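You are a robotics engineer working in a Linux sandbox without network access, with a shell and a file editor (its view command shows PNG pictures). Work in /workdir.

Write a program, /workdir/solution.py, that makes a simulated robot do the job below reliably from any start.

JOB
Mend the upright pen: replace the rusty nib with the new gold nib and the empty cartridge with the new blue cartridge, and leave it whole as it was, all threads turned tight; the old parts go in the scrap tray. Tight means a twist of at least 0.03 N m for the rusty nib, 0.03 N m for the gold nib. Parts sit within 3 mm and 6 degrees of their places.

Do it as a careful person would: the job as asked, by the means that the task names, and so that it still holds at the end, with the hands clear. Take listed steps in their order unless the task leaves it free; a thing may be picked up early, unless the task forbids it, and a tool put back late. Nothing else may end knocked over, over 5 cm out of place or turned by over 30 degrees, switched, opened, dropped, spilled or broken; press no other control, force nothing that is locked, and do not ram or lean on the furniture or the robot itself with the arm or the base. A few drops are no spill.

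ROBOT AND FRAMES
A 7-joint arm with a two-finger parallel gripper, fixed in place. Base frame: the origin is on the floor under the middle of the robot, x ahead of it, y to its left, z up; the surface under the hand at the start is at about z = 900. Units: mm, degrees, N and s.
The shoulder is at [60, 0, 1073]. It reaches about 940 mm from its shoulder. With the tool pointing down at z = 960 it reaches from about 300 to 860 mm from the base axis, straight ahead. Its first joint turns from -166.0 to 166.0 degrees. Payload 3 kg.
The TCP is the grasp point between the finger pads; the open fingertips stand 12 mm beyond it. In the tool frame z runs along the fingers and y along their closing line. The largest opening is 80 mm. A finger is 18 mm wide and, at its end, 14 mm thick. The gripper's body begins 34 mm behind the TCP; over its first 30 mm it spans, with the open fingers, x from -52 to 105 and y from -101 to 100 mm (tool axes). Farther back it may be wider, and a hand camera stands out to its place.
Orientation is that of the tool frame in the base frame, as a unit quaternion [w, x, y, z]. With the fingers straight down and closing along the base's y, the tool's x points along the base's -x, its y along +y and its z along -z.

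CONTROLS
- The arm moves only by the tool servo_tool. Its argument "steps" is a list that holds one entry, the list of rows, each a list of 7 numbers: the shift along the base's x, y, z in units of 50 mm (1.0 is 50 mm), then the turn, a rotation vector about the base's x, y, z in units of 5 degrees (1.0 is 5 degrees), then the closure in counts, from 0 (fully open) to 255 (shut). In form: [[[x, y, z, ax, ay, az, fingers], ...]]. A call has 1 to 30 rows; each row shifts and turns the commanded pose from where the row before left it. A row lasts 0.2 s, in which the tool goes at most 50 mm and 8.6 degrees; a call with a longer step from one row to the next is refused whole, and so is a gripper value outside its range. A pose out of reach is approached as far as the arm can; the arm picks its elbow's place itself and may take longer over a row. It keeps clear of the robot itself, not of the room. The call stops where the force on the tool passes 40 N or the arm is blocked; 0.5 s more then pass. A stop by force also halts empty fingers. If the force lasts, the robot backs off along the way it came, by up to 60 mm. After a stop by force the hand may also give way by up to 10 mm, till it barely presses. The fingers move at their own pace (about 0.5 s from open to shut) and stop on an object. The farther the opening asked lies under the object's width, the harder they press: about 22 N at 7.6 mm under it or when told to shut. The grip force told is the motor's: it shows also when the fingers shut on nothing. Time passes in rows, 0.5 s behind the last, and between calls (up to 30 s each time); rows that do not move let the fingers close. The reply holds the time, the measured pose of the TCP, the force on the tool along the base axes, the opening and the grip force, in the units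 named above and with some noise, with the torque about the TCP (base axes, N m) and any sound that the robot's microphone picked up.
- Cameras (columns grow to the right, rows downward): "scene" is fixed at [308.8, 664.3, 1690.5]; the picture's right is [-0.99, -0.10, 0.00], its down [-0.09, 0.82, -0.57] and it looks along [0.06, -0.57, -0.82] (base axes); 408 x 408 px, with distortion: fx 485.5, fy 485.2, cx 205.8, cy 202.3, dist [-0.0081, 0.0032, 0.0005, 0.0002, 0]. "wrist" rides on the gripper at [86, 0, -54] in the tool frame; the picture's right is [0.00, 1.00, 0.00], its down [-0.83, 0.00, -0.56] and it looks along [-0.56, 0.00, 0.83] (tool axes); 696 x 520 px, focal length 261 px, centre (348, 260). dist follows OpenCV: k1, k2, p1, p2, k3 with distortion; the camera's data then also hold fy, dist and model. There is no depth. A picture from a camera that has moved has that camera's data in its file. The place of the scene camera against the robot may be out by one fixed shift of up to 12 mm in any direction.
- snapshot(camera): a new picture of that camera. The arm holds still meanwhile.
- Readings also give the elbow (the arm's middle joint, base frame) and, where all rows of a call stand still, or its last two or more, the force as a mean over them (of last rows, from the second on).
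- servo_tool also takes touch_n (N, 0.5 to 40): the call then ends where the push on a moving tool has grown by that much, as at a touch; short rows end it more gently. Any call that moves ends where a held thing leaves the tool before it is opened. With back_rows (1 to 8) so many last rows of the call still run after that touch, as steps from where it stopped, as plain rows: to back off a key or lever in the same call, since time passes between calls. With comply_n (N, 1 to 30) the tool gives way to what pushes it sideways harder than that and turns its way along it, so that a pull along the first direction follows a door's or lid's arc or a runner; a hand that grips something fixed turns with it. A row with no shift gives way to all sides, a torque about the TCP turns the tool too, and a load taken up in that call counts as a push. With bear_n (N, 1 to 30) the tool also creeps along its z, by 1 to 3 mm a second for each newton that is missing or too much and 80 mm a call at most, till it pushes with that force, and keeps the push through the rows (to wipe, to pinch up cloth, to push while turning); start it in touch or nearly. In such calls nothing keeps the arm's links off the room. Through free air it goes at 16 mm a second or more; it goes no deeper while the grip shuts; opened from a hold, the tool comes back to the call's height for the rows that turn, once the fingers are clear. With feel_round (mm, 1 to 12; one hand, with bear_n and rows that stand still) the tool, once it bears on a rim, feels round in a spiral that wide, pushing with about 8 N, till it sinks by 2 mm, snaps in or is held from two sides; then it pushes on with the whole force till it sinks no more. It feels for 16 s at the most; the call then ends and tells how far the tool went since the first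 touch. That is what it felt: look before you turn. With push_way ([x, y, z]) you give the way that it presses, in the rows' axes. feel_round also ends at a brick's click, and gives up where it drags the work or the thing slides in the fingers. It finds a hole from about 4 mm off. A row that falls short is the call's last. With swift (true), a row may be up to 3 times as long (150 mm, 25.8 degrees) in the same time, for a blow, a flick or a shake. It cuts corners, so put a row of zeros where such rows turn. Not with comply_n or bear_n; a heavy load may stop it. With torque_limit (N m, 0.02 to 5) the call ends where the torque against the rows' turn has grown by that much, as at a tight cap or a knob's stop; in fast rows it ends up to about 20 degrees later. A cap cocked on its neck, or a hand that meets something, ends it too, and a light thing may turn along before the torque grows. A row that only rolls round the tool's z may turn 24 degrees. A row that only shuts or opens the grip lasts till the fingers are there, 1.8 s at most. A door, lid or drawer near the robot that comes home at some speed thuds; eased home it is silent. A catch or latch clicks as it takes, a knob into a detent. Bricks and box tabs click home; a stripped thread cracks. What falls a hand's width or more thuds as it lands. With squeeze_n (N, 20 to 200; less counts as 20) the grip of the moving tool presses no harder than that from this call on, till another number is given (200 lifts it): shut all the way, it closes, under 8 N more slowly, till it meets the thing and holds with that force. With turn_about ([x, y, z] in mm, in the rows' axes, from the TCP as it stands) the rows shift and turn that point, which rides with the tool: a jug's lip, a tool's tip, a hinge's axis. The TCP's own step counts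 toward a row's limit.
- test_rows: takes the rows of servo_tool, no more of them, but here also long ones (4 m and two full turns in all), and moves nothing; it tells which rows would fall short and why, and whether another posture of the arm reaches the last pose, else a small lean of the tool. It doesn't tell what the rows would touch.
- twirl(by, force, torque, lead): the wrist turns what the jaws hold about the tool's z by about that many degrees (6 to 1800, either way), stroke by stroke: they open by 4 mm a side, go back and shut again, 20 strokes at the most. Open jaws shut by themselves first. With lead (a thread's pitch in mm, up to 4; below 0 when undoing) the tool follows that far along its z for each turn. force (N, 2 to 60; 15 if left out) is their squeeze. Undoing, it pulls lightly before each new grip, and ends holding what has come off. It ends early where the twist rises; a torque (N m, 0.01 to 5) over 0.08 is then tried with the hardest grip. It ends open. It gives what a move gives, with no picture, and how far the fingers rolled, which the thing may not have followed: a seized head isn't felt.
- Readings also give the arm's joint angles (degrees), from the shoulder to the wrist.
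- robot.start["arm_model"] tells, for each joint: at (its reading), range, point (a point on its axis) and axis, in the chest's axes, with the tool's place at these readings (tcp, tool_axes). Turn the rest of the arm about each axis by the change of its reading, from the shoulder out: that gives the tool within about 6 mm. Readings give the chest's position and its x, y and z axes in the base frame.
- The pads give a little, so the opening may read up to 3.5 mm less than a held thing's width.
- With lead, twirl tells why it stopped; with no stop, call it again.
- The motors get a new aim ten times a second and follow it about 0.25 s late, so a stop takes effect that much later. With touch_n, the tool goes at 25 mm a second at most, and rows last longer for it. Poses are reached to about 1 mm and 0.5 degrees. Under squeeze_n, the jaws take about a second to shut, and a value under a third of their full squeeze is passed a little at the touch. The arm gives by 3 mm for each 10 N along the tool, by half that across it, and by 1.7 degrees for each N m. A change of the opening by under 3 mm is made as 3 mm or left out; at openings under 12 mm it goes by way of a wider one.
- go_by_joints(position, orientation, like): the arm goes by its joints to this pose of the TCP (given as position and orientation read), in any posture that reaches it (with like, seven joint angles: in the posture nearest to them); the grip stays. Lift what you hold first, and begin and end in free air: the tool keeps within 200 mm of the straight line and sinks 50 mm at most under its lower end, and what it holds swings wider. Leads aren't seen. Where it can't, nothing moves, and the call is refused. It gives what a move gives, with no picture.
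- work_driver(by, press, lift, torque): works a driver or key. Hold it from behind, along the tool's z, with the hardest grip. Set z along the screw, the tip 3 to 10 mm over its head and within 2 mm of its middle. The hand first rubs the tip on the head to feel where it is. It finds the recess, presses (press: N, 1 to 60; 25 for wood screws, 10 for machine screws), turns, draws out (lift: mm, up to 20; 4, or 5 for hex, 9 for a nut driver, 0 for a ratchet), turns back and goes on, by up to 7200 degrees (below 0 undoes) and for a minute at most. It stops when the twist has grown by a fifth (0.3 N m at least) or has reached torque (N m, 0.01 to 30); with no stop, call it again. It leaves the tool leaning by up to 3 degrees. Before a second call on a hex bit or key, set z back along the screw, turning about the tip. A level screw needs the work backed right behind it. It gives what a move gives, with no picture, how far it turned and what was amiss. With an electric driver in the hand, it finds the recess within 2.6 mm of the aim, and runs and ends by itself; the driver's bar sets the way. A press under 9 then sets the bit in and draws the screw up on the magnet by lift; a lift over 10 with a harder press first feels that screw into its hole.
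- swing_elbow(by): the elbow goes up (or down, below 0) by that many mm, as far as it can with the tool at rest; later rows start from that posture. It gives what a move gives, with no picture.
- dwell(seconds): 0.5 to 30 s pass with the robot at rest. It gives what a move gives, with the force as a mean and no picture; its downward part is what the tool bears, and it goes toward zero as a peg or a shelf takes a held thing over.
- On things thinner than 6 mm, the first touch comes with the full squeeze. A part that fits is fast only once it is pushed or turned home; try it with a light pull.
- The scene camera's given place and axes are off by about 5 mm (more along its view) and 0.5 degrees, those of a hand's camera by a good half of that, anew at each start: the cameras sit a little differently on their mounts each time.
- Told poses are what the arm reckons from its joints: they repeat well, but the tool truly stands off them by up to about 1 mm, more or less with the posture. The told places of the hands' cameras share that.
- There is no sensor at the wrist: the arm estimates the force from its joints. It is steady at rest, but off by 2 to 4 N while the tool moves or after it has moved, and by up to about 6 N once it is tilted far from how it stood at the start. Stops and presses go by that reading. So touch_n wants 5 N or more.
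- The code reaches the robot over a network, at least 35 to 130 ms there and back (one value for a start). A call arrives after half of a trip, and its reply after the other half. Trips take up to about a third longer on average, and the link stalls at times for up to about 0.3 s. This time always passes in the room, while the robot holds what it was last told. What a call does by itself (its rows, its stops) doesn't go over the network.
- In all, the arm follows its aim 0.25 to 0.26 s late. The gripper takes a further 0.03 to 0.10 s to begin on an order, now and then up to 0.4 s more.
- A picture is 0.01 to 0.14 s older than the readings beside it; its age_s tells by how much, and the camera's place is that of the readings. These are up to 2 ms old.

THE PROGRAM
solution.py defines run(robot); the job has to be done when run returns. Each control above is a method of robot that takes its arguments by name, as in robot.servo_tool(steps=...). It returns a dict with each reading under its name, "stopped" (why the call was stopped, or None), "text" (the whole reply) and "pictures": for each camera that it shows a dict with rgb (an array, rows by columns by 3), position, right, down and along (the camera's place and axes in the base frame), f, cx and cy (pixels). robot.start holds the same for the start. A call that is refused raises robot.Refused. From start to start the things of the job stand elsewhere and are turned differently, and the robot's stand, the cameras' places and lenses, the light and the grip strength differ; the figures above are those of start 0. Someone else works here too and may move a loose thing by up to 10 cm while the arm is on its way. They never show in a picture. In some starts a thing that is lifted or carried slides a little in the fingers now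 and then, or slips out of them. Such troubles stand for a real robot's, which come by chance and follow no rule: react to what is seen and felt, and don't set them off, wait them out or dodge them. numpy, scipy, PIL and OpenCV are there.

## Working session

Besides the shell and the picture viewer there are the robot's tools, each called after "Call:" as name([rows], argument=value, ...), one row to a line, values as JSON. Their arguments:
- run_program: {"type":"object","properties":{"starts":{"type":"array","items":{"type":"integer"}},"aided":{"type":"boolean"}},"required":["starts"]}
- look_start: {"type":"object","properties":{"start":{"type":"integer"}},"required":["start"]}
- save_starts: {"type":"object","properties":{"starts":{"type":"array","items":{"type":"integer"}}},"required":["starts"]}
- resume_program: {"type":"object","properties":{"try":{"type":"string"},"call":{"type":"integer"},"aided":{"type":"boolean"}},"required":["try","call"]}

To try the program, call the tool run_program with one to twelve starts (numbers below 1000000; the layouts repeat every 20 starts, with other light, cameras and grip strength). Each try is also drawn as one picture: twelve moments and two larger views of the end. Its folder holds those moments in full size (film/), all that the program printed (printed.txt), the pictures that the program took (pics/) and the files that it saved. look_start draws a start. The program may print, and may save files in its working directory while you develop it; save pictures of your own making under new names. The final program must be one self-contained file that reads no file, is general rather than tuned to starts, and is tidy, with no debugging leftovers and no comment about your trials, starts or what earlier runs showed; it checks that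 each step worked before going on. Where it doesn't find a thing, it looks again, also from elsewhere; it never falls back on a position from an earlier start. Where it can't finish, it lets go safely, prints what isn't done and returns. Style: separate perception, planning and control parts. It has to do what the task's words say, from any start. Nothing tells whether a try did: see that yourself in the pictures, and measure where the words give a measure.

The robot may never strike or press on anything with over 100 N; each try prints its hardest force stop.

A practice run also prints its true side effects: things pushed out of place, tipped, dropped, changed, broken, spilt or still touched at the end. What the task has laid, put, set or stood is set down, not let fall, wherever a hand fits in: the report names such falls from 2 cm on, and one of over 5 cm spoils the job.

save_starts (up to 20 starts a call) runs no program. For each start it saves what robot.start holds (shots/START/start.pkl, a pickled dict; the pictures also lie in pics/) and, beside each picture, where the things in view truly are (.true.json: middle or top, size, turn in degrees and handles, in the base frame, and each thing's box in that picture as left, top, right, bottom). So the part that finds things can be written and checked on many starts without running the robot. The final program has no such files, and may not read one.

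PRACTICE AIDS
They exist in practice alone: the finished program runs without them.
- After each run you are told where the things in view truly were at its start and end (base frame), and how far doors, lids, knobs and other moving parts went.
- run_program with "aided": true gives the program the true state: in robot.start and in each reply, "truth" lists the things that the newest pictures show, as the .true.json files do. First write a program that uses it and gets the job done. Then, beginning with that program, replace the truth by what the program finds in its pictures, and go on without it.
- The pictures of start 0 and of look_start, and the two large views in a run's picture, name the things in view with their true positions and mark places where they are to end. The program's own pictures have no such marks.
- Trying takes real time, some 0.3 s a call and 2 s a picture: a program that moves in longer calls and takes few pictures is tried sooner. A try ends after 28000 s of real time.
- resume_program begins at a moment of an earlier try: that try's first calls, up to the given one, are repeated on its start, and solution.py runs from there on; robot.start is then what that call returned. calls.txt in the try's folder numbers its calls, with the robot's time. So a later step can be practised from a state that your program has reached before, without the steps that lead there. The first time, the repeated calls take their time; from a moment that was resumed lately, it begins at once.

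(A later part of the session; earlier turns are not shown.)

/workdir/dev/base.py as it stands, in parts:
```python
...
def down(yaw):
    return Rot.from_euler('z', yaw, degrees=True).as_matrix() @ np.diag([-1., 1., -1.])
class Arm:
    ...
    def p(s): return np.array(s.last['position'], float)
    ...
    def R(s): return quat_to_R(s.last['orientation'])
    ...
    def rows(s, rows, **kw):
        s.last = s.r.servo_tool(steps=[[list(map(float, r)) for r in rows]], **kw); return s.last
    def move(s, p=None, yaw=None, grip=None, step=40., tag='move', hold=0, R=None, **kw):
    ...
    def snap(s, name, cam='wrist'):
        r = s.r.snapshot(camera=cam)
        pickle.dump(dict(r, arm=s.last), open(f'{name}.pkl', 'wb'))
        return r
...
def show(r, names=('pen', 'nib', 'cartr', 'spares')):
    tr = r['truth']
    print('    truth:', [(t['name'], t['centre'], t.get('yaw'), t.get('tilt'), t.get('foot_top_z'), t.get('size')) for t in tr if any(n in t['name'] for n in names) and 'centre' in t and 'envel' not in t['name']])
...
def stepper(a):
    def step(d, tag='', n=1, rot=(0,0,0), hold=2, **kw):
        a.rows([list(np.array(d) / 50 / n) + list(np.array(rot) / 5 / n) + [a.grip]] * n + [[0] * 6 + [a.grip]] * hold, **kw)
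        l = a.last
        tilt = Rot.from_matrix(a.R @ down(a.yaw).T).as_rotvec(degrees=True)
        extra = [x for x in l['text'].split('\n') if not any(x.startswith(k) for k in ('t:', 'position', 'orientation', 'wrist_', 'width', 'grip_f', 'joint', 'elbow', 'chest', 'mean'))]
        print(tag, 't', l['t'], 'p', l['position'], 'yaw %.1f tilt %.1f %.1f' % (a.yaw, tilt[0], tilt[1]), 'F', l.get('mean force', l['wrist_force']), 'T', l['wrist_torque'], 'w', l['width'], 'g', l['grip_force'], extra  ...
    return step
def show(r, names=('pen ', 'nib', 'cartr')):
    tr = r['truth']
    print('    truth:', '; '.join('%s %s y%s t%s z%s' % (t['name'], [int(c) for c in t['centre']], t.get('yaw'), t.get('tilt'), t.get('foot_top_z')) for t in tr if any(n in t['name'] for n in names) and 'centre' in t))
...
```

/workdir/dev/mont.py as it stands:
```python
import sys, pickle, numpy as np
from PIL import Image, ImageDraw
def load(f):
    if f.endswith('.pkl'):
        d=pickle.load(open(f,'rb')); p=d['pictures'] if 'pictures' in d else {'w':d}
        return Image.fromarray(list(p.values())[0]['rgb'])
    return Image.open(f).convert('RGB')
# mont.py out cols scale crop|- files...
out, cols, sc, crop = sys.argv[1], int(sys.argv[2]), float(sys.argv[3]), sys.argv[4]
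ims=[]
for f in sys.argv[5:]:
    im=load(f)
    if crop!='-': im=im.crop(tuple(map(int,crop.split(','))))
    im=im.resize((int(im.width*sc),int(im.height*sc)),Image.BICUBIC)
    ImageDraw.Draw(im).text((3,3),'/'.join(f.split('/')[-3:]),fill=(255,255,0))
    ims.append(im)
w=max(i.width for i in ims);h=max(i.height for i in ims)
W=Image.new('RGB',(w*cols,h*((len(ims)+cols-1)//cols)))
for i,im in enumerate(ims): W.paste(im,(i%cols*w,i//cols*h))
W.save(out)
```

```bash
cd /workdir; tail -5 runs/016_start0/calls.txt | cut -c1-200; cat dev/base.py > solution.py; cat >> solution.py <<'EOF'

def Ry(d): return Rot.from_euler('y', d, degrees=True).as_matrix()
def run(robot):
    a = Arm(robot); a.grip = 255; step = stepper(a)
    N = ('barrel','empty','blue','gold')
    a.move([420, 270, 1080], 0, tag='up')
    a.move([440, 130, 1030], R=Ry(45) @ down(0), tag='tray')
    a.move([440, 130, 958], R=Ry(45) @ down(0), hold=2); show(a.snap('t0'), N)
    L = 68.
    ang = np.radians(45)
    for a2 in (38, 31, 24, 18):
        a2 = np.radians(a2)
        step([L*(np.cos(a2)-np.cos(ang)), 0, L*(np.sin(a2)-np.sin(ang))], 'arc', n=2); ang = a2
        show(a.snap('t1'), ('empty','rusty'))
    a.grip = 190; step([0,0,0], 'open', hold=3); show(a.snap('t2'), ('empty','rusty'))
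    a.move(a.p + [20, 0, 60], R=a.R); a.move([434, 300, 1080], 0); 
    a.move([434, 422, 1050], -14, grip=170, hold=2); show(a.snap('b0'), N)
    a.move([434.2, 422.2, 973], -14, hold=2); show(a.snap('b1'), N)
    a.grip = 255; step([0,0,0], 'close', hold=4); show(a.snap('b2'), N)
    step([0,0,10], 'lift', n=2); show(a.snap('b3'), N)
    step([0,0,90], 'lift', n=4); show(a.snap('b4'), N)
    a.move([420, 260, 1055], -14, hold=2); show(a.snap('b5'), N)
    a.move([420, 260, 1051], -14, hold=2); show(a.snap('b6'), N)
    for i in range(16):
        step([0, 0, -4], 'down', n=2); show(a.snap('c%d' % i), ('barrel', 'blue'))
        if a.last['wrist_force'][2] > 30: break
EOF
```

```text
158 205.0 s snapshot
159 206.2 s servo_tool
160 206.3 s snapshot
161 207.5 s servo_tool
162 207.6 s snapshot
```

Call:
resume_program(try="016_start0", call=161, aided=true)

```text
start 0: the program ran to its end; ended at 261 s after 62 calls; force stops 0; side effects: pen ink is still touched; picture: runs/017_start0/film.png
truly, at the start (base frame, mm): blue cartridge middle [434.0, 422.0, 941.0], turned -104.0 degrees; gold nib middle [445.0, 466.0, 957.0], turned -104.0 degrees; pen cap middle [419.0, 260.0, 1017.0], turned -90.0 degrees; scrap tray top [420.0, 110.0, 904.0], turned -90.0 degrees; hot foil press lever middle [793.0, 23.0, 1222.0], turned to -0.0 degrees (shut 0.0, open 65.0); blank jotter middle [600.0, -35.0, 903.0], turned -91.0 degrees; hot foil press ram middle [805.0, 130.0, 1086.0], slid to -0.0 (shut 0.0, open 36.0); scrap tray middle [420.0, 110.0, 909.0], turned -90.0 degrees; hot foil press die middle [805.0, 130.0, 969.0], slid to -0.0 (shut 0.0, open 18.0); padded envelope middle [575.0, -195.0, 903.0], turned -88.0 degrees; padded envelope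 middle [675.0, -195.0, 903.0], turned -87.0 degrees; hot foil press table middle [798.0, 130.0, 921.0], slid to 0.0 (shut 0.0, open 130.0); pen barrel middle [420.0, 260.0, 943.0], turned -90.0 degrees; wax melter power switch middle [833.0, -197.0, 976.0], turned to -45.0 degrees (shut -45.0, open 45.0); blank jotter middle [600.0, 345.0, 903.0], turned -94.0 degrees; hot foil press power switch middle [820.0, 320.0, 986.0], turned to -45.0 degrees (shut -45.0, open 45.0)
truly, at the end (base frame, mm): blue cartridge middle [421.0, 261.0, 962.0], turned -104.0 degrees; gold nib middle [445.0, 466.0, 957.0], turned -104.0 degrees; pen cap middle [482.0, 342.0, 908.0], turned 167.0 degrees; rusty nib middle [433.0, 82.0, 910.0], turned 63.0 degrees; empty cartridge middle [429.0, 130.0, 908.0], turned -89.0 degrees; scrap tray top [420.0, 110.0, 904.0], turned -90.0 degrees; pen barrel middle [421.0, 260.0, 943.0], turned -105.0 degrees; scrap tray middle [420.0, 110.0, 909.0], turned -90.0 degrees; spares block middle [434.0, 422.0, 915.0], turned -104.0 degrees; blank jotter middle [600.0, 345.0, 903.0], turned -94.0 degrees; maker bench drawer one middle [447.0, 235.0, 750.0], slid to 0.0 (shut 0.0, open 331.0); blank jotter middle [600.0, 450.0, 903.0], turned -87.0 degrees; blank jotter middle [600.0, -35.0, 903.0], turned -91.0 degrees; maker bench drawer two middle [447.0, 235.0, 604.0], slid to 0.0 (shut 0.0, open 331.0); hot foil press table middle [798.0, 130.0, 921.0], slid to 0.0 (shut 0.0, open 130.0); hot foil press die middle [805.0, 130.0, 969.0], slid to -0.0 (shut 0.0, open 18.0)
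truly, parts that move: hot foil press lever turns from 0 (shut) to 65 (open) degrees: -0 at the start, -0 to -0 on the way, -0 at the end; hot foil press ram slides from 0 (shut) to 36 (open) mm: -0 at the start, -0 to -0 on the way, -0 at the end; hot foil press die slides from 0 (shut) to 18 (open) mm: -0 at the start, -0 to -0 on the way, -0 at the end; hot foil press table slides from 0 (shut) to 130 (open) mm: 0 at the start, 0 to 0 on the way, 0 at the end; wax melter power switch turns from -45 (shut) to 45 (open) degrees: -45 at the start, -45 to -45 on the way, -45 at the end; hot foil press power switch turns from -45 (shut) to 45 (open) degrees: -45 at the start, -45 to -45 on the way, -45 at the end; maker bench drawer one slides from 0 (shut) to 331 (open) mm: 0 at the start, 0 to 0 on the way, 0 at the end; maker bench drawer two slides from 0 (shut) to 331 (open) mm: 0 at the start, 0 to 0 on the way, 0 at the end
 barrel [420, 260, 943] y-105.0 t0 z[906.0, 980.0]
down t 246.9 p [420.8, 260.8, 1029.4] yaw -14.2 tilt 0.1 -0.5 F [-0.43, -1.15, 14.76] T [0.16, -0.04, 0.14] w 6.3 g 21.5 
    truth: blue cartridge [420, 261, 998] y-104.0 t0 z[962.0, 1034.0]; pen barrel [421, 260, 943] y-105.0 t1 z[906.0, 980.0]
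down t 248.4 p [421.0, 260.9, 1025.0] yaw -14.2 tilt 0.1 -0.4 F [0.36, -0.62, 14.29] T [0.18, -0.11, 0.14] w 6.3 g 22.0 
    truth: blue cartridge [420, 261, 993] y-104.0 t0 z[957.0, 1029.0]; pen barrel [421, 260, 943] y-105.0 t1 z[906.0, 980.0]
down t 249.9 p [420.7, 261.0, 1021.1] yaw -14.2 tilt 0.1 -0.5 F [0.19, -0.8, 13.94] T [0.13, -0.11, 0.2] w 6.3 g 22.2 
    truth: blue cartridge [420, 261, 990] y-104.0 t0 z[954.0, 1026.0]; pen barrel [420, 260, 943] y-105.0 t1 z[906.0, 980.0]
down t 251.4 p [421.2, 260.8, 1017.4] yaw -14.2 tilt 0.1 -0.4 F [0.15, -0.82, 13.48] T [0.02, -0.05, 0.15] w 6.3 g 22.3 
    truth: blue cartridge [420, 261, 986] y-104.0 t0 z[950.0, 1022.0]; pen barrel [421, 260, 943] y-105.0 t0 z[906.0, 980.0]
down t 253.0 p [421.0, 260.9, 1013.1] yaw -14.2 tilt 0.1 -0.4 F [0.21, -0.52, 14.05] T [0.04, -0.1, 0.25] w 6.3 g 21.7 
    truth: blue cartridge [421, 261, 981] y-104.0 t0 z[945.0, 1017.0]; pen barrel [421, 260, 943] y-105.0 t1 z[906.0, 980.0]
down t 254.5 p [421.2, 260.6, 1008.9] yaw -14.2 tilt 0.1 -0.4 F [0.64, -0.45, 13.81] T [0.05, -0.02, 0.18] w 6.3 g 22.4 
    truth: blue cartridge [421, 261, 977] y-104.0 t0 z[941.0, 1013.0]; pen barrel [421, 260, 943] y-105.0 t0 z[906.0, 980.0]
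down t 256.0 p [421.7, 260.3, 1005.3] yaw -14.2 tilt 0.1 -0.4 F [0.31, 0.03, 14.13] T [0.04, -0.08, 0.17] w 6.3 g 22.4 
    truth: blue cartridge [421, 260, 974] y-104.0 t0 z[938.0, 1010.0]; pen barrel [421, 260, 943] y-105.0 t0 z[906.0, 980.0]
down t 257.5 p [421.1, 261.0, 1000.8] yaw -14.2 tilt 0.1 -0.5 F [1.04, 0.23, 13.89] T [0.0, -0.01, 0.07] w 6.3 g 22.1 
    truth: blue cartridge [420, 261, 969] y-104.0 t0 z[933.0, 1005.0]; pen barrel [420, 260, 943] y-105.0 t1 z[906.0, 980.0]
down t 259.0 p [421.3, 260.6, 997.0] yaw -14.2 tilt 0.1 -0.4 F [0.6, 0.5, 14.24] T [-0.07, -0.05, 0.1] w 6.3 g 21.6 
    truth: blue cartridge [421, 261, 966] y-104.0 t0 z[930.0, 1002.0]; pen barrel [420, 260, 943] y-105.0 t0 z[906.0, 980.0]
down t 260.5 p [421.6, 260.6, 993.3] yaw -14.2 tilt 0.1 -0.5 F [0.79, 0.93, 14.02] T [-0.15, -0.03, 0.18] w 6.3 g 21.4 
    truth: blue cartridge [421, 261, 962] y-104.0 t0 z[926.0, 998.0]; pen barrel [421, 260, 943] y-105.0 t0 z[906.0, 980.0]
```

```bash
cd /workdir; head -52 runs/017_start0/printed.txt | cut -c1-230; tail -3 runs/017_start0/calls.txt; cd runs/017_start0; python ../../dev/mont.py /tmp/m.png 3 1.3 200,130,500,470 b0.pkl b2.pkl b4.pkl b6.pkl c3.pkl c15.pkl
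```

```text
up t 208.3 p [419.5, 269.9, 1080.5] yaw -0.1 q [0.002, 0.001, 1.0, 0.001] F [0.3, 0.6, 0.0] T [-0.1, -0.08, -0.08] w 6.3 g 22.2 stop None
tray t 210.2 p [440.5, 129.7, 1030.7] yaw 0.1 q [-0.385, -0.001, 0.923, 0.0] F [1.2, 1.3, 1.8] T [-0.29, -0.15, 0.31] w 6.3 g 22.0 stop None
move t 211.6 p [439.8, 130.1, 957.0] yaw 0.0 q [-0.384, 0.0, 0.924, -0.001] F [0.2, 1.6, 1.0] T [-0.25, -0.21, 0.2] w 6.3 g 22.2 stop None
    truth: blue cartridge [434, 422, 941] y-104.0 t0 z[905.0, 977.0]; gold nib [445, 466, 957] y-104.0 t0 z[925.0, 990.0]; empty cartridge [416, 129, 935] y-98.0 t45 z[906.0, 963.0]; pen barrel [420, 260, 943] y-105.0 t0 z[906.0, 
arc t 213.1 p [445.9, 130.4, 951.6] yaw 0.2 tilt -0.3 45.2 F [0.5, 1.86, 3.01] T [-0.4, -0.16, 0.42] w 6.3 g 21.8 
    truth: rusty nib [433, 81, 910] y63.0 t90 z[901.0, 919.0]; empty cartridge [421, 130, 930] y-98.0 t48 z[903.0, 958.0]
arc t 214.6 p [450.4, 130.5, 944.3] yaw 0.0 tilt -0.1 45.2 F [0.18, 1.43, 2.86] T [-0.37, -0.22, 0.39] w 6.3 g 22.2 
    truth: rusty nib [433, 82, 910] y63.0 t90 z[901.0, 919.0]; empty cartridge [424, 130, 926] y-95.0 t56 z[903.0, 950.0]
arc t 216.1 p [454.6, 130.9, 937.0] yaw 0.2 tilt -0.3 45.2 F [0.62, 0.6, 2.98] T [-0.24, -0.26, 0.34] w 6.3 g 22.6 
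    truth: rusty nib [433, 82, 910] y63.0 t90 z[901.0, 919.0]; empty cartridge [426, 130, 922] y-93.0 t65 z[903.0, 941.0]
arc t 217.7 p [456.9, 130.8, 930.2] yaw 0.2 tilt -0.3 45.3 F [-0.14, 0.41, 3.27] T [-0.19, -0.25, 0.28] w 6.3 g 21.7 
    truth: rusty nib [433, 82, 910] y63.0 t90 z[901.0, 919.0]; empty cartridge [427, 130, 918] y-92.0 t72 z[903.0, 934.0]
open t 219.4 p [456.8, 130.8, 930.3] yaw 0.0 tilt -0.1 44.8 F [-0.32, 0.66, 1.81] T [-0.19, -0.31, 0.21] w 20.5 g 0.1 
    truth: rusty nib [433, 82, 910] y63.0 t90 z[901.0, 919.0]; empty cartridge [429, 130, 908] y-89.0 t90 z[904.0, 912.0]
move t 220.6 p [476.8, 130.3, 990.6] yaw 0.0 q [-0.381, 0.0, 0.925, -0.001] F [0.3, 1.2, 0.9] T [-0.34, -0.17, 0.2] w 20.5 g 0.1 stop None
move t 223.1 p [434.0, 299.6, 1078.5] yaw -0.3 q [-0.002, 0.003, 1.0, 0.0] F [-0.3, 0.6, 1.6] T [-0.14, -0.08, 0.07] w 20.5 g 0.0 stop None
move t 225.8 p [434.0, 423.1, 1051.5] yaw -13.8 q [0.0, 0.12, 0.993, -0.001] F [-0.5, 0.4, -0.2] T [-0.07, -0.1, -0.03] w 26.4 g 0.1 stop None
    truth: blue cartridge [434, 422, 941] y-104.0 t0 z[905.0, 977.0]; gold nib [445, 466, 957] y-104.0 t0 z[925.0, 990.0]; empty cartridge [429, 130, 908] y-89.0 t90 z[904.0, 912.0]; pen barrel [420, 260, 943] y-105.0 t0 z[906.0, 
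move t 227.3 p [434.9, 421.7, 972.6] yaw -13.9 q [0.0, 0.121, 0.993, -0.001] F [-0.4, -0.6, 1.0] T [0.03, -0.06, 0.2] w 26.4 g 0.0 stop None
    truth: blue cartridge [434, 422, 941] y-104.0 t0 z[905.0, 977.0]; gold nib [445, 466, 957] y-104.0 t0 z[925.0, 990.0]; pen barrel [420, 260, 943] y-105.0 t0 z[906.0, 980.0]
close t 229.2 p [434.8, 421.7, 972.7] yaw -13.9 tilt -0.1 0.0 F [-0.33, -0.65, 1.02] T [0.06, -0.04, 0.2] w 6.3 g 22.3 
    truth: blue cartridge [434, 422, 941] y-104.0 t0 z[905.0, 977.0]; gold nib [445, 466, 957] y-104.0 t0 z[925.0, 990.0]; pen barrel [420, 260, 943] y-105.0 t0 z[906.0, 980.0]
lift t 230.8 p [434.7, 421.8, 983.2] yaw -13.9 tilt -0.1 0.0 F [0.29, -0.38, -1.21] T [0.05, -0.02, -0.08] w 6.3 g 22.6 
    truth: blue cartridge [434, 422, 951] y-104.0 t0 z[915.0, 987.0]; gold nib [445, 466, 957] y-104.0 t0 z[925.0, 990.0]; empty cartridge [429, 130, 908] y-89.0 t90 z[904.0, 912.0]; pen barrel [420, 260, 943] y-105.0 t0 z[906.0, 
lift t 232.7 p [434.6, 421.5, 1073.1] yaw -13.8 tilt -0.1 0.1 F [0.15, -0.36, -0.47] T [0.04, -0.1, -0.07] w 6.3 g 22.4 
    truth: blue cartridge [434, 421, 1041] y-104.0 t0 z[1005.0, 1077.0]; gold nib [445, 466, 957] y-104.0 t0 z[925.0, 990.0]; empty cartridge [429, 130, 908] y-89.0 t90 z[904.0, 912.0]; pen barrel [420, 260, 943] y-105.0 t0 z[906.
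move t 234.8 p [420.0, 260.0, 1055.0] yaw -14.3 q [0.001, 0.124, 0.992, 0.0] F [-0.4, 1.2, -0.3] T [-0.12, -0.04, 0.12] w 5.9 g 22.2 stop None
    truth: blue cartridge [419, 260, 1023] y-104.0 t0 z[987.0, 1059.0]; gold nib [445, 466, 957] y-104.0 t0 z[925.0, 990.0]; empty cartridge [429, 130, 908] y-89.0 t90 z[904.0, 912.0]; pen barrel [420, 260, 943] y-105.0 t0 z[906.0
move t 236.1 p [419.7, 260.6, 1050.6] yaw -14.2 q [0.001, 0.124, 0.992, 0.001] F [0.2, 0.6, 0.4] T [-0.04, 0.05, 0.14] w 5.9 g 22.2 stop None
    truth: blue cartridge [419, 260, 1019] y-104.0 t0 z[983.0, 1055.0]; gold nib [445, 466, 957] y-104.0 t0 z[925.0, 990.0]; empty cartridge [429, 130, 908] y-89.0 t90 z[904.0, 912.0]; pen barrel [420, 260, 943] y-105.0 t0 z[906.0
down t 237.6 p [419.9, 260.6, 1047.3] yaw -14.2 tilt 0.1 -0.1 F [0.75, 0.3, 0.38] T [0.03, 0.04, 0.13] w 5.9 g 22.5 
    truth: blue cartridge [419, 260, 1015] y-104.0 t0 z[979.0, 1051.0]; pen barrel [420, 260, 943] y-105.0 t0 z[906.0, 980.0]
down t 239.1 p [419.9, 260.4, 1042.8] yaw -14.2 tilt 0.1 -0.1 F [0.48, 0.1, 0.27] T [0.01, -0.05, 0.18] w 5.9 g 22.1 
    truth: blue cartridge [419, 260, 1011] y-104.0 t0 z[975.0, 1047.0]; pen barrel [420, 260, 943] y-105.0 t0 z[906.0, 980.0]
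down t 240.7 p [419.8, 260.3, 1039.4] yaw -14.2 tilt 0.1 -0.1 F [0.14, -0.03, 0.3] T [0.01, -0.02, 0.11] w 5.9 g 21.9 
    truth: blue cartridge [419, 260, 1007] y-104.0 t0 z[971.0, 1043.0]; pen barrel [420, 260, 943] y-105.0 t0 z[906.0, 980.0]
down t 242.2 p [420.4, 260.9, 1038.8] yaw -14.2 tilt 0.1 -0.2 F [-0.58, -0.27, 8.51] T [-0.02, -0.09, 0.11] w 5.9 g 22.0 
    truth: blue cartridge [420, 261, 1007] y-104.0 t0 z[971.0, 1043.0]; pen barrel [420, 260, 943] y-105.0 t1 z[906.0, 980.0]
down t 243.9 p [420.4, 260.5, 1034.7] yaw -14.2 tilt 0.1 -0.2 F [-0.37, -1.33, 9.53] T [0.12, -0.12, 0.14] w 5.9 g 22.0 
    truth: blue cartridge [420, 260, 1003] y-104.0 t0 z[967.0, 1039.0]; pen barrel [420, 260, 943] y-105.0 t0 z[906.0, 980.0]
down t 245.4 p [420.4, 260.4, 1033.0] yaw -14.2 tilt 0.1 -0.4 F [-0.67, -1.62, 14.38] T [0.16, -0.18, 0.19] w 5.9 g 22.3 
    truth: blue cartridge [420, 260, 1001] y-104.0 t0 z[965.0, 1037.0]; pen barrel [420, 260, 943] y-105.0 t0 z[906.0, 980.0]
down t 246.9 p [420.8, 260.8, 1029.4] yaw -14.2 tilt 0.1 -0.5 F [-0.43, -1.15, 14.76] T [0.16, -0.04, 0.14] w 6.3 g 21.5 
    truth: blue cartridge [420, 261, 998] y-104.0 t0 z[962.0, 1034.0]; pen barrel [421, 260, 943] y-105.0 t1 z[906.0, 980.0]
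down t 248.4 p [421.0, 260.9, 1025.0] yaw -14.2 tilt 0.1 -0.4 F [0.36, -0.62, 14.29] T [0.18, -0.11, 0.14] w 6.3 g 22.0 
    truth: blue cartridge [420, 261, 993] y-104.0 t0 z[957.0, 1029.0]; pen barrel [421, 260, 943] y-105.0 t1 z[906.0, 980.0]
down t 249.9 p [420.7, 261.0, 1021.1] yaw -14.2 tilt 0.1 -0.5 F [0.19, -0.8, 13.94] T [0.13, -0.11, 0.2] w 6.3 g 22.2 
    truth: blue cartridge [420, 261, 990] y-104.0 t0 z[954.0, 1026.0]; pen barrel [420, 260, 943] y-105.0 t1 z[906.0, 980.0]
down t 251.4 p [421.2, 260.8, 1017.4] yaw -14.2 tilt 0.1 -0.4 F [0.15, -0.82, 13.48] T [0.02, -0.05, 0.15] w 6.3 g 22.3 
    truth: blue cartridge [420, 261, 986] y-104.0 t0 z[950.0, 1022.0]; pen barrel [421, 260, 943] y-105.0 t0 z[906.0, 980.0]
down t 253.0 p [421.0, 260.9, 1013.1] yaw -14.2 tilt 0.1 -0.4 F [0.21, -0.52, 14.05] T [0.04, -0.1, 0.25] w 6.3 g 21.7 
    truth: blue cartridge [421, 261, 981] y-104.0 t0 z[945.0, 1017.0]; pen barrel [421, 260, 943] y-105.0 t1 z[906.0, 980.0]
221 259.1 s snapshot
222 260.5 s servo_tool
223 260.6 s snapshot
```

View /tmp/m.png

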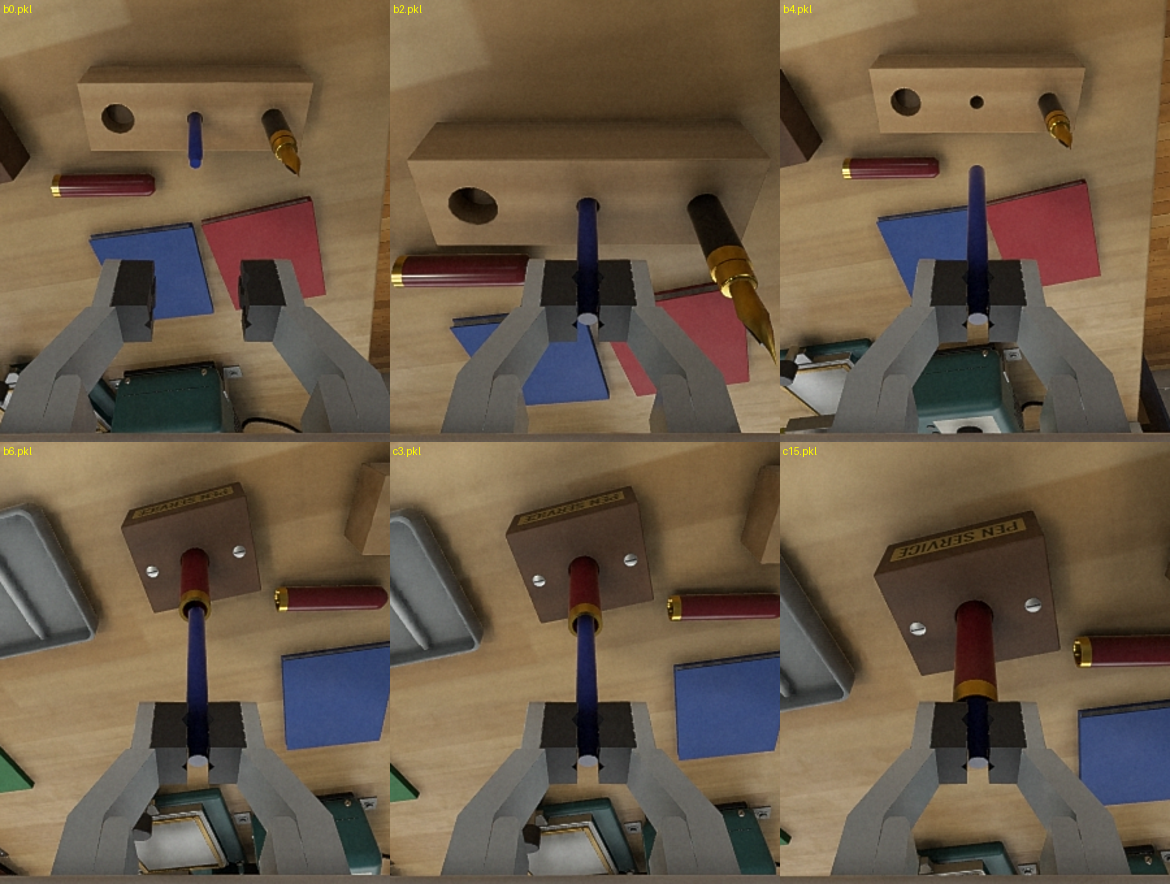

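```bash
cd /workdir; cat dev/base.py > solution.py; cat >> solution.py <<'EOF'

def run(robot):
    a = Arm(robot); a.grip = 255; step = stepper(a)
    for i in range(3):
        step([0, 0, -1.5], 'down', n=2); show(a.snap('c%d' % i), ('barrel', 'blue'))
    step([0,0,8.5], 'relax', n=2); show(a.snap('c4'), ('barrel', 'blue'))
    a.grip = 170; step([0,0,0], 'open', hold=3); show(a.snap('c5'), ('barrel', 'blue'))
    N = ('barrel','blue','gold')
    a.move([420, 260, 1060], -14); a.move([445, 466, 1040], -14, grip=150, hold=2); show(a.snap('g0'), N)
    a.move([445.2, 465.7, 959], -14, hold=2); show(a.snap('g1'), N)
    a.grip = 255; step([0,0,0], 'close', hold=4); show(a.snap('g2'), N)
    step([0,0,10], 'lift', n=2); show(a.snap('g3'), N)
    step([0,0,90], 'lift', n=4)
    a.move([420, 260, 1050], -14, hold=2); a.move([420, 260, 1036], -60, hold=2); show(a.snap('g5'), N)
    a.move([420, 260, 1034], -60, hold=2); show(a.snap('g6'), N)
    for i in range(12):
        step([0, 0, -2.5], 'down', n=2); show(a.snap('d%d' % i), N)
        if a.last['wrist_force'][2] > 8: break
EOF
```

```text
(no output)
```

Call:
resume_program(try="017_start0", call=222, aided=true)

```text
start 0: the program ran to its end; ended at 301 s after 47 calls; force stops 0; side effects: pen nib is still touched; picture: runs/018_start0/film.png
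truly, at the start (base frame, mm): blue cartridge middle [434.0, 422.0, 941.0], turned -104.0 degrees; gold nib middle [445.0, 466.0, 957.0], turned -104.0 degrees; pen cap middle [419.0, 260.0, 1017.0], turned -90.0 degrees; scrap tray top [420.0, 110.0, 904.0], turned -90.0 degrees; hot foil press lever middle [793.0, 23.0, 1222.0], turned to -0.0 degrees (shut 0.0, open 65.0); blank jotter middle [600.0, -35.0, 903.0], turned -91.0 degrees; hot foil press ram middle [805.0, 130.0, 1086.0], slid to -0.0 (shut 0.0, open 36.0); scrap tray middle [420.0, 110.0, 909.0], turned -90.0 degrees; hot foil press die middle [805.0, 130.0, 969.0], slid to -0.0 (shut 0.0, open 18.0); padded envelope middle [575.0, -195.0, 903.0], turned -88.0 degrees; padded envelope middle [675.0, -195.0, 903.0], turned -87.0 degrees; hot foil press table middle [798.0, 130.0, 921.0], slid to 0.0 (shut 0.0, open 130.0); pen barrel middle [420.0, 260.0, 943.0], turned -90.0 degrees; wax melter power switch middle [833.0, -197.0, 976.0], turned to -45.0 degrees (shut -45.0, open 45.0); blank jotter middle [600.0, 345.0, 903.0], turned -94.0 degrees; hot foil press power switch middle [820.0, 320.0, 986.0], turned to -45.0 degrees (shut -45.0, open 45.0)
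truly, at the end (base frame, mm): gold nib middle [420.0, 260.0, 1010.0], turned -150.0 degrees; pen cap middle [482.0, 342.0, 908.0], turned 167.0 degrees; rusty nib middle [433.0, 82.0, 910.0], turned 63.0 degrees; empty cartridge middle [429.0, 130.0, 908.0], turned -89.0 degrees; scrap tray top [420.0, 110.0, 904.0], turned -90.0 degrees; pen barrel middle [420.0, 260.0, 943.0], turned -106.0 degrees; scrap tray middle [420.0, 110.0, 909.0], turned -90.0 degrees; spares block middle [434.0, 422.0, 915.0], turned -104.0 degrees; blank jotter middle [600.0, 345.0, 903.0], turned -94.0 degrees; maker bench drawer one middle [447.0, 235.0, 750.0], slid to 0.0 (shut 0.0, open 331.0); blank jotter middle [600.0, 450.0, 903.0], turned -87.0 degrees; blank jotter middle [600.0, -35.0, 903.0], turned -91.0 degrees; hot foil press die middle [805.0, 130.0, 969.0], slid to -0.0 (shut 0.0, open 18.0); maker bench drawer two middle [447.0, 235.0, 604.0], slid to 0.0 (shut 0.0, open 331.0); hot foil press table middle [798.0, 130.0, 921.0], slid to 0.0 (shut 0.0, open 130.0)
truly, parts that move: hot foil press lever turns from 0 (shut) to 65 (open) degrees: -0 at the start, -0 to -0 on the way, -0 at the end; hot foil press ram slides from 0 (shut) to 36 (open) mm: -0 at the start, -0 to -0 on the way, -0 at the end; hot foil press die slides from 0 (shut) to 18 (open) mm: -0 at the start, -0 to -0 on the way, -0 at the end; hot foil press table slides from 0 (shut) to 130 (open) mm: 0 at the start, 0 to 0 on the way, 0 at the end; wax melter power switch turns from -45 (shut) to 45 (open) degrees: -45 at the start, -45 to -45 on the way, -45 at the end; hot foil press power switch turns from -45 (shut) to 45 (open) degrees: -45 at the start, -45 to -45 on the way, -45 at the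 end; maker bench drawer one slides from 0 (shut) to 331 (open) mm: 0 at the start, 0 to 0 on the way, 0 at the end; maker bench drawer two slides from 0 (shut) to 331 (open) mm: 0 at the start, 0 to 0 on the way, 0 at the end
419, 260, 1024] y-150.0 t1 z[992.0, 1057.0]; pen barrel [420, 260, 943] y-106.0 t0 z[906.0, 980.0]
down t 290.3 p [420.3, 260.0, 1024.3] yaw -60.3 tilt 0.1 -0.3 F [0.1, -0.54, 0.78] T [0.09, -0.06, 0.17] w 12.2 g 21.5 
    truth: blue cartridge [420, 260, 962] y-104.0 t0 z[926.0, 998.0]; gold nib [419, 260, 1022] y-150.0 t1 z[989.0, 1054.0]; pen barrel [420, 260, 943] y-106.0 t0 z[906.0, 980.0]
down t 291.9 p [420.1, 260.3, 1022.1] yaw -60.3 tilt 0.1 -0.3 F [-0.02, -0.6, 0.91] T [0.1, -0.11, 0.14] w 12.2 g 21.6 
    truth: blue cartridge [420, 260, 962] y-104.0 t0 z[926.0, 998.0]; gold nib [419, 260, 1020] y-150.0 t1 z[987.0, 1052.0]; pen barrel [420, 260, 943] y-106.0 t0 z[906.0, 980.0]
down t 293.4 p [420.3, 260.2, 1019.5] yaw -60.3 tilt 0.1 -0.3 F [0.03, -0.79, 0.83] T [0.15, -0.15, 0.15] w 12.2 g 22.2 
    truth: blue cartridge [420, 260, 962] y-104.0 t0 z[926.0, 998.0]; gold nib [419, 260, 1017] y-150.0 t1 z[985.0, 1050.0]; pen barrel [420, 260, 943] y-106.0 t0 z[906.0, 980.0]
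down t 294.9 p [420.1, 260.3, 1017.5] yaw -60.3 tilt 0.1 -0.3 F [0.12, -0.83, 0.86] T [0.18, -0.07, 0.19] w 12.2 g 21.5 
    truth: blue cartridge [420, 260, 962] y-104.0 t0 z[926.0, 998.0]; gold nib [419, 260, 1015] y-150.0 t1 z[982.0, 1048.0]; pen barrel [420, 260, 943] y-106.0 t0 z[906.0, 980.0]
down t 296.4 p [420.1, 260.1, 1014.5] yaw -60.3 tilt 0.1 -0.3 F [0.15, -0.62, 0.37] T [0.13, -0.05, 0.19] w 12.2 g 22.0 
    truth: blue cartridge [420, 260, 962] y-104.0 t0 z[926.0, 998.0]; gold nib [419, 260, 1012] y-150.0 t1 z[979.0, 1045.0]; pen barrel [420, 260, 943] y-106.0 t0 z[906.0, 980.0]
down t 297.9 p [419.8, 260.0, 1013.0] yaw -60.3 tilt 0.1 -0.3 F [-0.02, -0.42, 2.14] T [0.05, -0.01, 0.21] w 12.2 g 21.8 
    truth: blue cartridge [420, 260, 962] y-104.0 t1 z[926.0, 998.0]; gold nib [419, 260, 1011] y-150.0 t1 z[978.0, 1043.0]; pen barrel [420, 260, 943] y-106.0 t1 z[906.0, 980.0]
down t 299.4 p [420.3, 260.2, 1012.8] yaw -60.2 tilt 0.1 -0.3 F [-0.19, -0.44, 7.81] T [0.06, -0.05, 0.16] w 12.2 g 22.2 
    truth: blue cartridge [421, 260, 962] y-104.0 t0 z[926.0, 998.0]; gold nib [420, 260, 1010] y-150.0 t0 z[978.0, 1043.0]; pen barrel [420, 260, 943] y-106.0 t0 z[906.0, 980.0]
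down t 300.9 p [420.6, 260.2, 1012.6] yaw -60.2 tilt 0.1 -0.6 F [-0.15, -0.5, 12.26] T [0.07, -0.04, 0.15] w 12.2 g 22.0 
    truth: blue cartridge [421, 261, 962] y-104.0 t0 z[926.0, 998.0]; gold nib [420, 260, 1010] y-150.0 t0 z[978.0, 1043.0]; pen barrel [420, 260, 943] y-106.0 t0 z[906.0, 980.0]
```

```bash
cd /workdir; head -26 runs/018_start0/printed.txt | cut -c1-230; tail -6 runs/018_start0/calls.txt; cd runs/018_start0; python ../../dev/mont.py /tmp/m.png 3 1.3 200,130,500,470 c5.pkl g1.pkl g3.pkl g5.pkl d2.pkl d8.pkl
```

```text
down t 261.9 p [421.3, 260.6, 992.6] yaw -14.2 tilt 0.1 -0.5 F [0.99, 0.73, 16.47] T [-0.13, 0.03, 0.12] w 6.3 g 22.2 
    truth: blue cartridge [421, 260, 962] y-104.0 t0 z[926.0, 998.0]; pen barrel [421, 260, 943] y-105.0 t0 z[906.0, 980.0]
down t 263.5 p [421.2, 260.9, 992.0] yaw -14.2 tilt 0.1 -0.5 F [1.03, 0.48, 18.95] T [-0.18, -0.03, 0.05] w 6.3 g 22.1 
    truth: blue cartridge [421, 261, 962] y-104.0 t0 z[926.0, 998.0]; pen barrel [420, 260, 943] y-105.0 t0 z[906.0, 980.0]
down t 265.0 p [421.8, 260.8, 991.8] yaw -14.2 tilt -0.1 -0.5 F [-0.12, 0.13, 24.45] T [-0.23, -0.05, 0.05] w 6.3 g 22.5 
    truth: blue cartridge [421, 261, 962] y-104.0 t0 z[926.0, 998.0]; pen barrel [421, 260, 943] y-106.0 t0 z[906.0, 980.0]
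relax t 266.5 p [420.7, 260.1, 992.0] yaw -14.2 tilt 0.1 -0.1 F [0.33, 0.7, 2.78] T [0.01, -0.04, 0.08] w 6.3 g 21.5 
    truth: blue cartridge [420, 260, 962] y-104.0 t0 z[926.0, 998.0]; pen barrel [420, 260, 943] y-106.0 t0 z[906.0, 980.0]
open t 268.2 p [420.3, 260.0, 990.4] yaw -13.7 tilt 0.1 -0.1 F [0.27, -0.14, 0.57] T [0.01, -0.1, 0.06] w 26.4 g 0.1 
    truth: blue cartridge [420, 260, 962] y-104.0 t0 z[926.0, 998.0]; pen barrel [420, 260, 943] y-106.0 t0 z[906.0, 980.0]
move t 269.3 p [419.3, 259.9, 1060.6] yaw -14.2 q [0.002, 0.124, 0.992, 0.001] F [-0.9, 0.3, -0.5] T [0.0, -0.2, 0.0] w 26.4 g 0.0 stop None
move t 271.5 p [445.4, 466.7, 1039.4] yaw -14.2 q [-0.003, 0.124, 0.992, -0.001] F [-0.3, -0.7, -0.4] T [0.08, -0.22, 0.18] w 33.3 g 0.1 stop None
    truth: blue cartridge [420, 260, 962] y-104.0 t0 z[926.0, 998.0]; gold nib [445, 466, 957] y-104.0 t0 z[925.0, 990.0]; pen barrel [420, 260, 943] y-106.0 t0 z[906.0, 980.0]
move t 273.2 p [445.0, 465.5, 960.0] yaw -13.7 q [0.001, 0.119, 0.993, -0.001] F [-0.3, 0.5, 1.4] T [-0.05, -0.08, 0.17] w 33.3 g 0.0 stop None
    truth: blue cartridge [420, 260, 962] y-104.0 t0 z[926.0, 998.0]; gold nib [445, 466, 957] y-104.0 t0 z[925.0, 990.0]; pen barrel [420, 260, 943] y-106.0 t0 z[906.0, 980.0]
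close t 275.1 p [445.0, 465.4, 960.2] yaw -13.7 tilt -0.1 -0.1 F [-0.56, 0.04, 1.79] T [-0.04, -0.09, 0.16] w 12.2 g 21.5 
    truth: blue cartridge [420, 260, 962] y-104.0 t0 z[926.0, 998.0]; gold nib [445, 465, 958] y-104.0 t1 z[925.0, 990.0]; pen barrel [420, 260, 943] y-106.0 t0 z[906.0, 980.0]
lift t 276.6 p [445.1, 465.3, 969.1] yaw -13.7 tilt -0.1 -0.1 F [0.25, 0.43, 0.41] T [-0.1, -0.09, -0.06] w 12.2 g 21.8 
    truth: blue cartridge [420, 260, 962] y-104.0 t0 z[926.0, 998.0]; gold nib [445, 465, 967] y-104.0 t1 z[934.0, 999.0]; pen barrel [420, 260, 943] y-106.0 t0 z[906.0, 980.0]
lift t 278.6 p [444.8, 465.6, 1059.9] yaw -13.7 tilt -0.1 -0.1 F [1.57, -0.57, -0.38] T [0.08, 0.05, 0.02] w 12.2 g 22.3 
move t 280.8 p [420.7, 260.1, 1048.7] yaw -14.1 q [0.001, 0.123, 0.992, 0.001] F [0.8, 0.0, 0.3] T [0.04, -0.05, 0.08] w 12.2 g 22.0 stop None
move t 283.0 p [419.7, 259.9, 1036.8] yaw -59.7 q [-0.002, 0.498, 0.867, -0.001] F [-0.3, -0.2, 0.8] T [0.1, -0.13, 0.1] w 12.2 g 22.5 stop None
    truth: blue cartridge [420, 260, 962] y-104.0 t0 z[926.0, 998.0]; gold nib [419, 260, 1034] y-150.0 t1 z[1002.0, 1067.0]; pen barrel [420, 260, 943] y-106.0 t0 z[906.0, 980.0]
move t 284.3 p [420.0, 260.0, 1033.8] yaw -60.3 q [0.002, 0.502, 0.865, 0.002] F [-0.4, 0.3, 0.3] T [0.05, -0.14, 0.05] w 12.2 g 22.3 stop None
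    truth: blue cartridge [420, 260, 962] y-104.0 t0 z[926.0, 998.0]; gold nib [419, 259, 1031] y-150.0 t1 z[999.0, 1064.0]; pen barrel [420, 260, 943] y-106.0 t0 z[906.0, 980.0]
down t 285.8 p [420.2, 259.8, 1031.1] yaw -60.3 tilt 0.1 -0.3 F [-0.44, -0.08, 0.72] T [0.13, -0.19, 0.09] w 12.2 g 22.1 
264 297.9 s servo_tool
265 298.0 s snapshot
266 299.4 s servo_tool
267 299.5 s snapshot
268 300.9 s servo_tool
269 301.0 s snapshot
```

View /tmp/m.png

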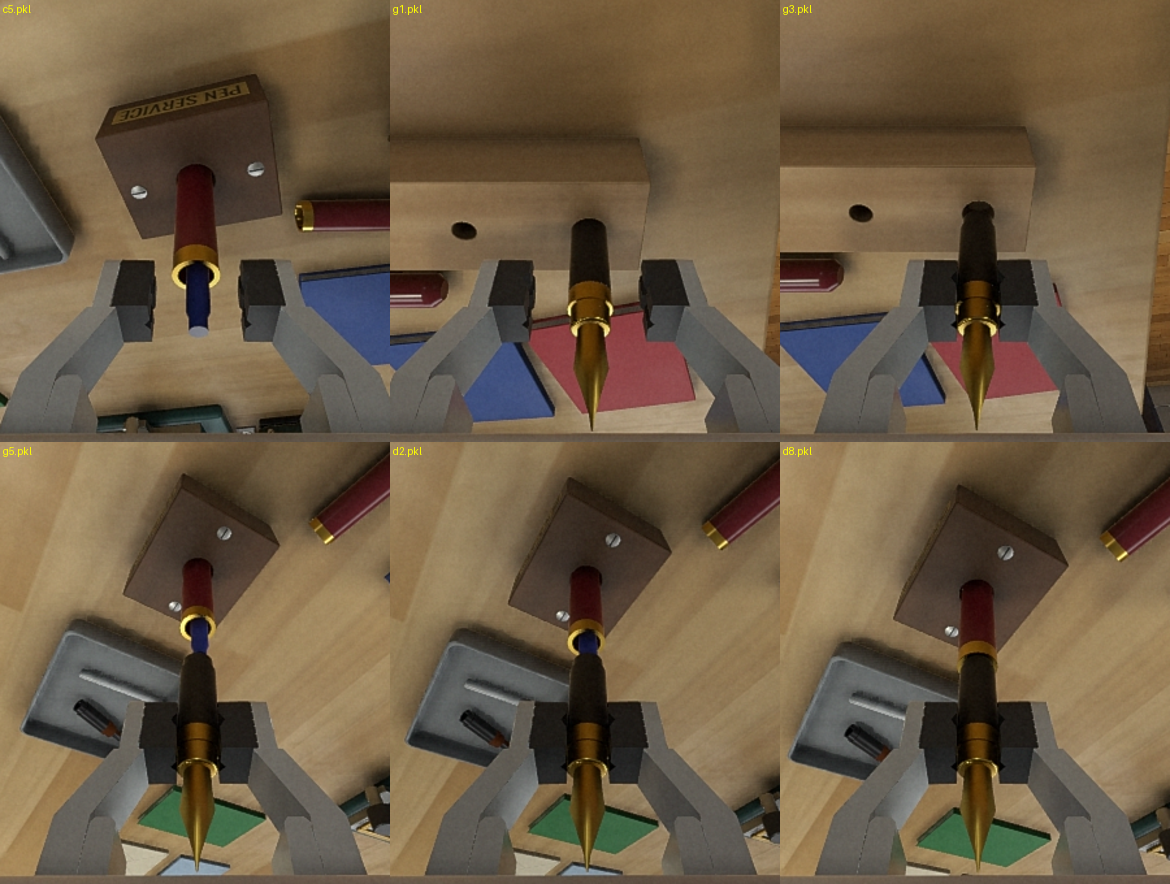

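```bash
cd /workdir; cat dev/base.py > solution.py; cat >> solution.py <<'EOF'

def run(robot):
    a = Arm(robot); a.grip = 255; step = stepper(a)
    N = ('barrel','gold')
    step([0,0,0], 'back', n=10, rot=(0,0,230)); show(a.snap('s0'), N)
    for k in range(6):
        yaw = np.radians(a.yaw)
        u = np.array([-np.sin(yaw), np.cos(yaw), 0])      # closing line
        L = a.p[2] - 921; lean = 5.5
        rv = np.cross([0,0,1], u) * lean
        step(u * L*np.radians(lean), 'lean', n=3, rot=rv)
        ax = -a.R[:,2]
        y0 = a.yaw
        step(-ax*0.64, 'turn', n=15, rot=-ax*230, torque_limit=0.06); show(a.snap('s%d' % (k+1)), N)
        turned = (y0 - a.yaw) % 360
        step(-u * L*np.radians(lean), 'unlean', n=3, rot=-rv, hold=0)
        a.grip = 170; a.rows([[0]*6+[170]])
        step([0,0,0], 'ret', n=10, rot=(0,0,turned), hold=0)
        a.move([420,260,1011.5-0.6*k], 170, tag='centre')
        a.grip = 255; a.rows([[0]*6+[255]]); a.move([420,260,1011-0.6*k], 170, tag='press')
EOF
```

```text
(no output)
```

Call:
resume_program(try="018_start0", call=266, aided=true)

```text
start 0: the program ran to its end; ended at 370 s after 56 calls; force stops 0; side effects: pen nib is still touched; picture: runs/019_start0/film.png
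truly, at the start (base frame, mm): blue cartridge middle [434.0, 422.0, 941.0], turned -104.0 degrees; gold nib middle [445.0, 466.0, 957.0], turned -104.0 degrees; pen cap middle [419.0, 260.0, 1017.0], turned -90.0 degrees; scrap tray top [420.0, 110.0, 904.0], turned -90.0 degrees; hot foil press lever middle [793.0, 23.0, 1222.0], turned to -0.0 degrees (shut 0.0, open 65.0); blank jotter middle [600.0, -35.0, 903.0], turned -91.0 degrees; hot foil press ram middle [805.0, 130.0, 1086.0], slid to -0.0 (shut 0.0, open 36.0); scrap tray middle [420.0, 110.0, 909.0], turned -90.0 degrees; hot foil press die middle [805.0, 130.0, 969.0], slid to -0.0 (shut 0.0, open 18.0); padded envelope middle [575.0, -195.0, 903.0], turned -88.0 degrees; padded envelope middle [675.0, -195.0, 903.0], turned -87.0 degrees; hot foil press table middle [798.0, 130.0, 921.0], slid to 0.0 (shut 0.0, open 130.0); pen barrel middle [420.0, 260.0, 943.0], turned -90.0 degrees; wax melter power switch middle [833.0, -197.0, 976.0], turned to -45.0 degrees (shut -45.0, open 45.0); blank jotter middle [600.0, 345.0, 903.0], turned -94.0 degrees; hot foil press power switch middle [820.0, 320.0, 986.0], turned to -45.0 degrees (shut -45.0, open 45.0)
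truly, at the end (base frame, mm): gold nib middle [419.0, 260.0, 1009.0], turned -54.0 degrees; pen cap middle [482.0, 342.0, 908.0], turned 167.0 degrees; rusty nib middle [433.0, 82.0, 910.0], turned 63.0 degrees; empty cartridge middle [429.0, 130.0, 908.0], turned -89.0 degrees; scrap tray top [420.0, 110.0, 904.0], turned -90.0 degrees; pen barrel middle [420.0, 259.0, 943.0], turned 117.0 degrees; scrap tray middle [420.0, 110.0, 909.0], turned -90.0 degrees; spares block middle [434.0, 422.0, 915.0], turned -104.0 degrees; blank jotter middle [600.0, 345.0, 903.0], turned -94.0 degrees; maker bench drawer one middle [447.0, 235.0, 750.0], slid to 0.0 (shut 0.0, open 331.0); blank jotter middle [600.0, 450.0, 903.0], turned -87.0 degrees; blank jotter middle [600.0, -35.0, 903.0], turned -91.0 degrees; maker bench drawer two middle [447.0, 235.0, 604.0], slid to 0.0 (shut 0.0, open 331.0); hot foil press die middle [805.0, 130.0, 969.0], slid to -0.0 (shut 0.0, open 18.0); hot foil press table middle [798.0, 130.0, 921.0], slid to 0.0 (shut 0.0, open 130.0)
truly, parts that move: hot foil press lever turns from 0 (shut) to 65 (open) degrees: -0 at the start, -0 to -0 on the way, -0 at the end; hot foil press ram slides from 0 (shut) to 36 (open) mm: -0 at the start, -0 to -0 on the way, -0 at the end; hot foil press die slides from 0 (shut) to 18 (open) mm: -0 at the start, -0 to -0 on the way, -0 at the end; hot foil press table slides from 0 (shut) to 130 (open) mm: 0 at the start, 0 to 0 on the way, 0 at the end; wax melter power switch turns from -45 (shut) to 45 (open) degrees: -45 at the start, -45 to -45 on the way, -45 at the end; hot foil press power switch turns from -45 (shut) to 45 (open) degrees: -45 at the start, -45 to -45 on the way, -45 at the end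; maker bench drawer one slides from 0 (shut) to 331 (open) mm: 0 at the start, 0 to 0 on the way, 0 at the end; maker bench drawer two slides from 0 (shut) to 331 (open) mm: 0 at the start, 0 to 0 on the way, 0 at the end
 340.8 p [420.5, 259.7, 1010.8] yaw 159.8 tilt 0.0 0.0 F [-0.1, -0.7, 0.2] T [0.02, -0.2, 0.17] w 11.6 g 22.0 
ret t 344.4 p [420.3, 259.8, 1010.9] yaw 169.7 tilt -0.0 -0.1 F [0.7, -0.1, -0.6] T [-0.02, -0.02, -0.05] w 26.7 g 0.2 
centre t 345.2 p [420.3, 259.6, 1009.7] yaw 170.2 q [0.0, 0.996, -0.085, 0.001] F [0.5, -0.1, -0.4] T [0.01, -0.05, 0.02] w 26.7 g 0.0 stop None
press t 347.0 p [419.7, 259.8, 1009.9] yaw 170.2 q [-0.001, 0.996, -0.085, 0.002] F [0.7, -0.4, 2.7] T [0.07, 0.02, 0.04] w 11.9 g 22.0 stop None
lean t 348.6 p [418.1, 251.5, 1010.0] yaw 169.9 tilt 5.6 -1.2 F [0.83, 0.96, 2.46] T [-0.01, 0.0, 0.09] w 11.9 g 22.2 
turn t 352.1 p [418.4, 252.0, 1009.5] yaw 27.3 tilt 5.3 -1.3 F [-0.5, 0.9, 0.4] T [0.04, -0.24, -0.13] w 11.9 g 22.3 ['stopped in row 11: the torque grew by the amount asked; the commanded pose is now the measured one']
    truth: gold nib [417, 252, 1009] y2.0 t6 z[976.0, 1043.0]; pen barrel [419, 258, 943] y114.0 t6 z[905.0, 981.0]
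unlean t 353.4 p [420.0, 259.8, 1009.5] yaw 27.0 tilt 0.1 -0.6 F [0.3, -0.7, 0.8] T [0.09, -0.14, 0.01] w 11.9 g 22.3 
ret t 357.1 p [419.5, 260.0, 1009.6] yaw 170.1 tilt -0.1 0.2 F [-0.2, 0.1, -0.3] T [0.17, -0.15, 0.05] w 26.7 g 0.1 
centre t 357.9 p [420.7, 260.2, 1008.6] yaw 169.7 q [0.001, 0.996, -0.09, -0.002] F [-0.4, 0.0, -0.1] T [0.13, -0.15, 0.08] w 26.7 g 0.0 stop None
press t 359.7 p [419.3, 259.8, 1008.8] yaw 170.2 q [0.0, 0.996, -0.085, 0.002] F [0.0, -0.3, 0.3] T [0.14, -0.19, 0.11] w 12.2 g 22.0 stop None
lean t 361.3 p [418.8, 252.1, 1008.5] yaw 170.2 tilt 5.5 -0.8 F [0.68, -0.96, 0.6] T [0.03, -0.09, 0.07] w 12.2 g 21.9 
turn t 362.9 p [418.5, 252.5, 1008.3] yaw 112.5 tilt 5.5 -1.2 F [-0.6, -0.2, -0.1] T [0.06, -0.22, -0.04] w 11.9 g 22.2 ['stopped in row 6: the torque grew by the amount asked; the commanded pose is now the measured one']
    truth: gold nib [418, 252, 1009] y-54.0 t5 z[976.0, 1043.0]; pen barrel [419, 258, 943] y116.0 t5 z[906.0, 981.0]
unlean t 364.2 p [420.3, 260.2, 1008.4] yaw 112.6 tilt 0.1 -0.1 F [-0.4, 0.0, -0.5] T [-0.03, -0.19, 0.07] w 11.9 g 21.6 
ret t 367.8 p [420.1, 260.1, 1008.4] yaw 170.4 tilt 0.2 -0.2 F [-0.4, 0.1, 0.9] T [-0.07, -0.19, -0.08] w 27.1 g 0.0 
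centre t 368.6 p [420.4, 260.6, 1008.5] yaw 169.9 q [-0.002, 0.996, -0.088, -0.002] F [-0.1, 0.0, 0.5] T [-0.07, -0.18, -0.02] w 27.1 g 0.1 stop None
press t 370.4 p [419.8, 260.0, 1008.6] yaw 169.9 q [0.002, 0.996, -0.088, -0.001] F [0.3, 0.8, 0.4] T [0.14, -0.11, 0.05] w 12.2 g 21.9 stop None
```

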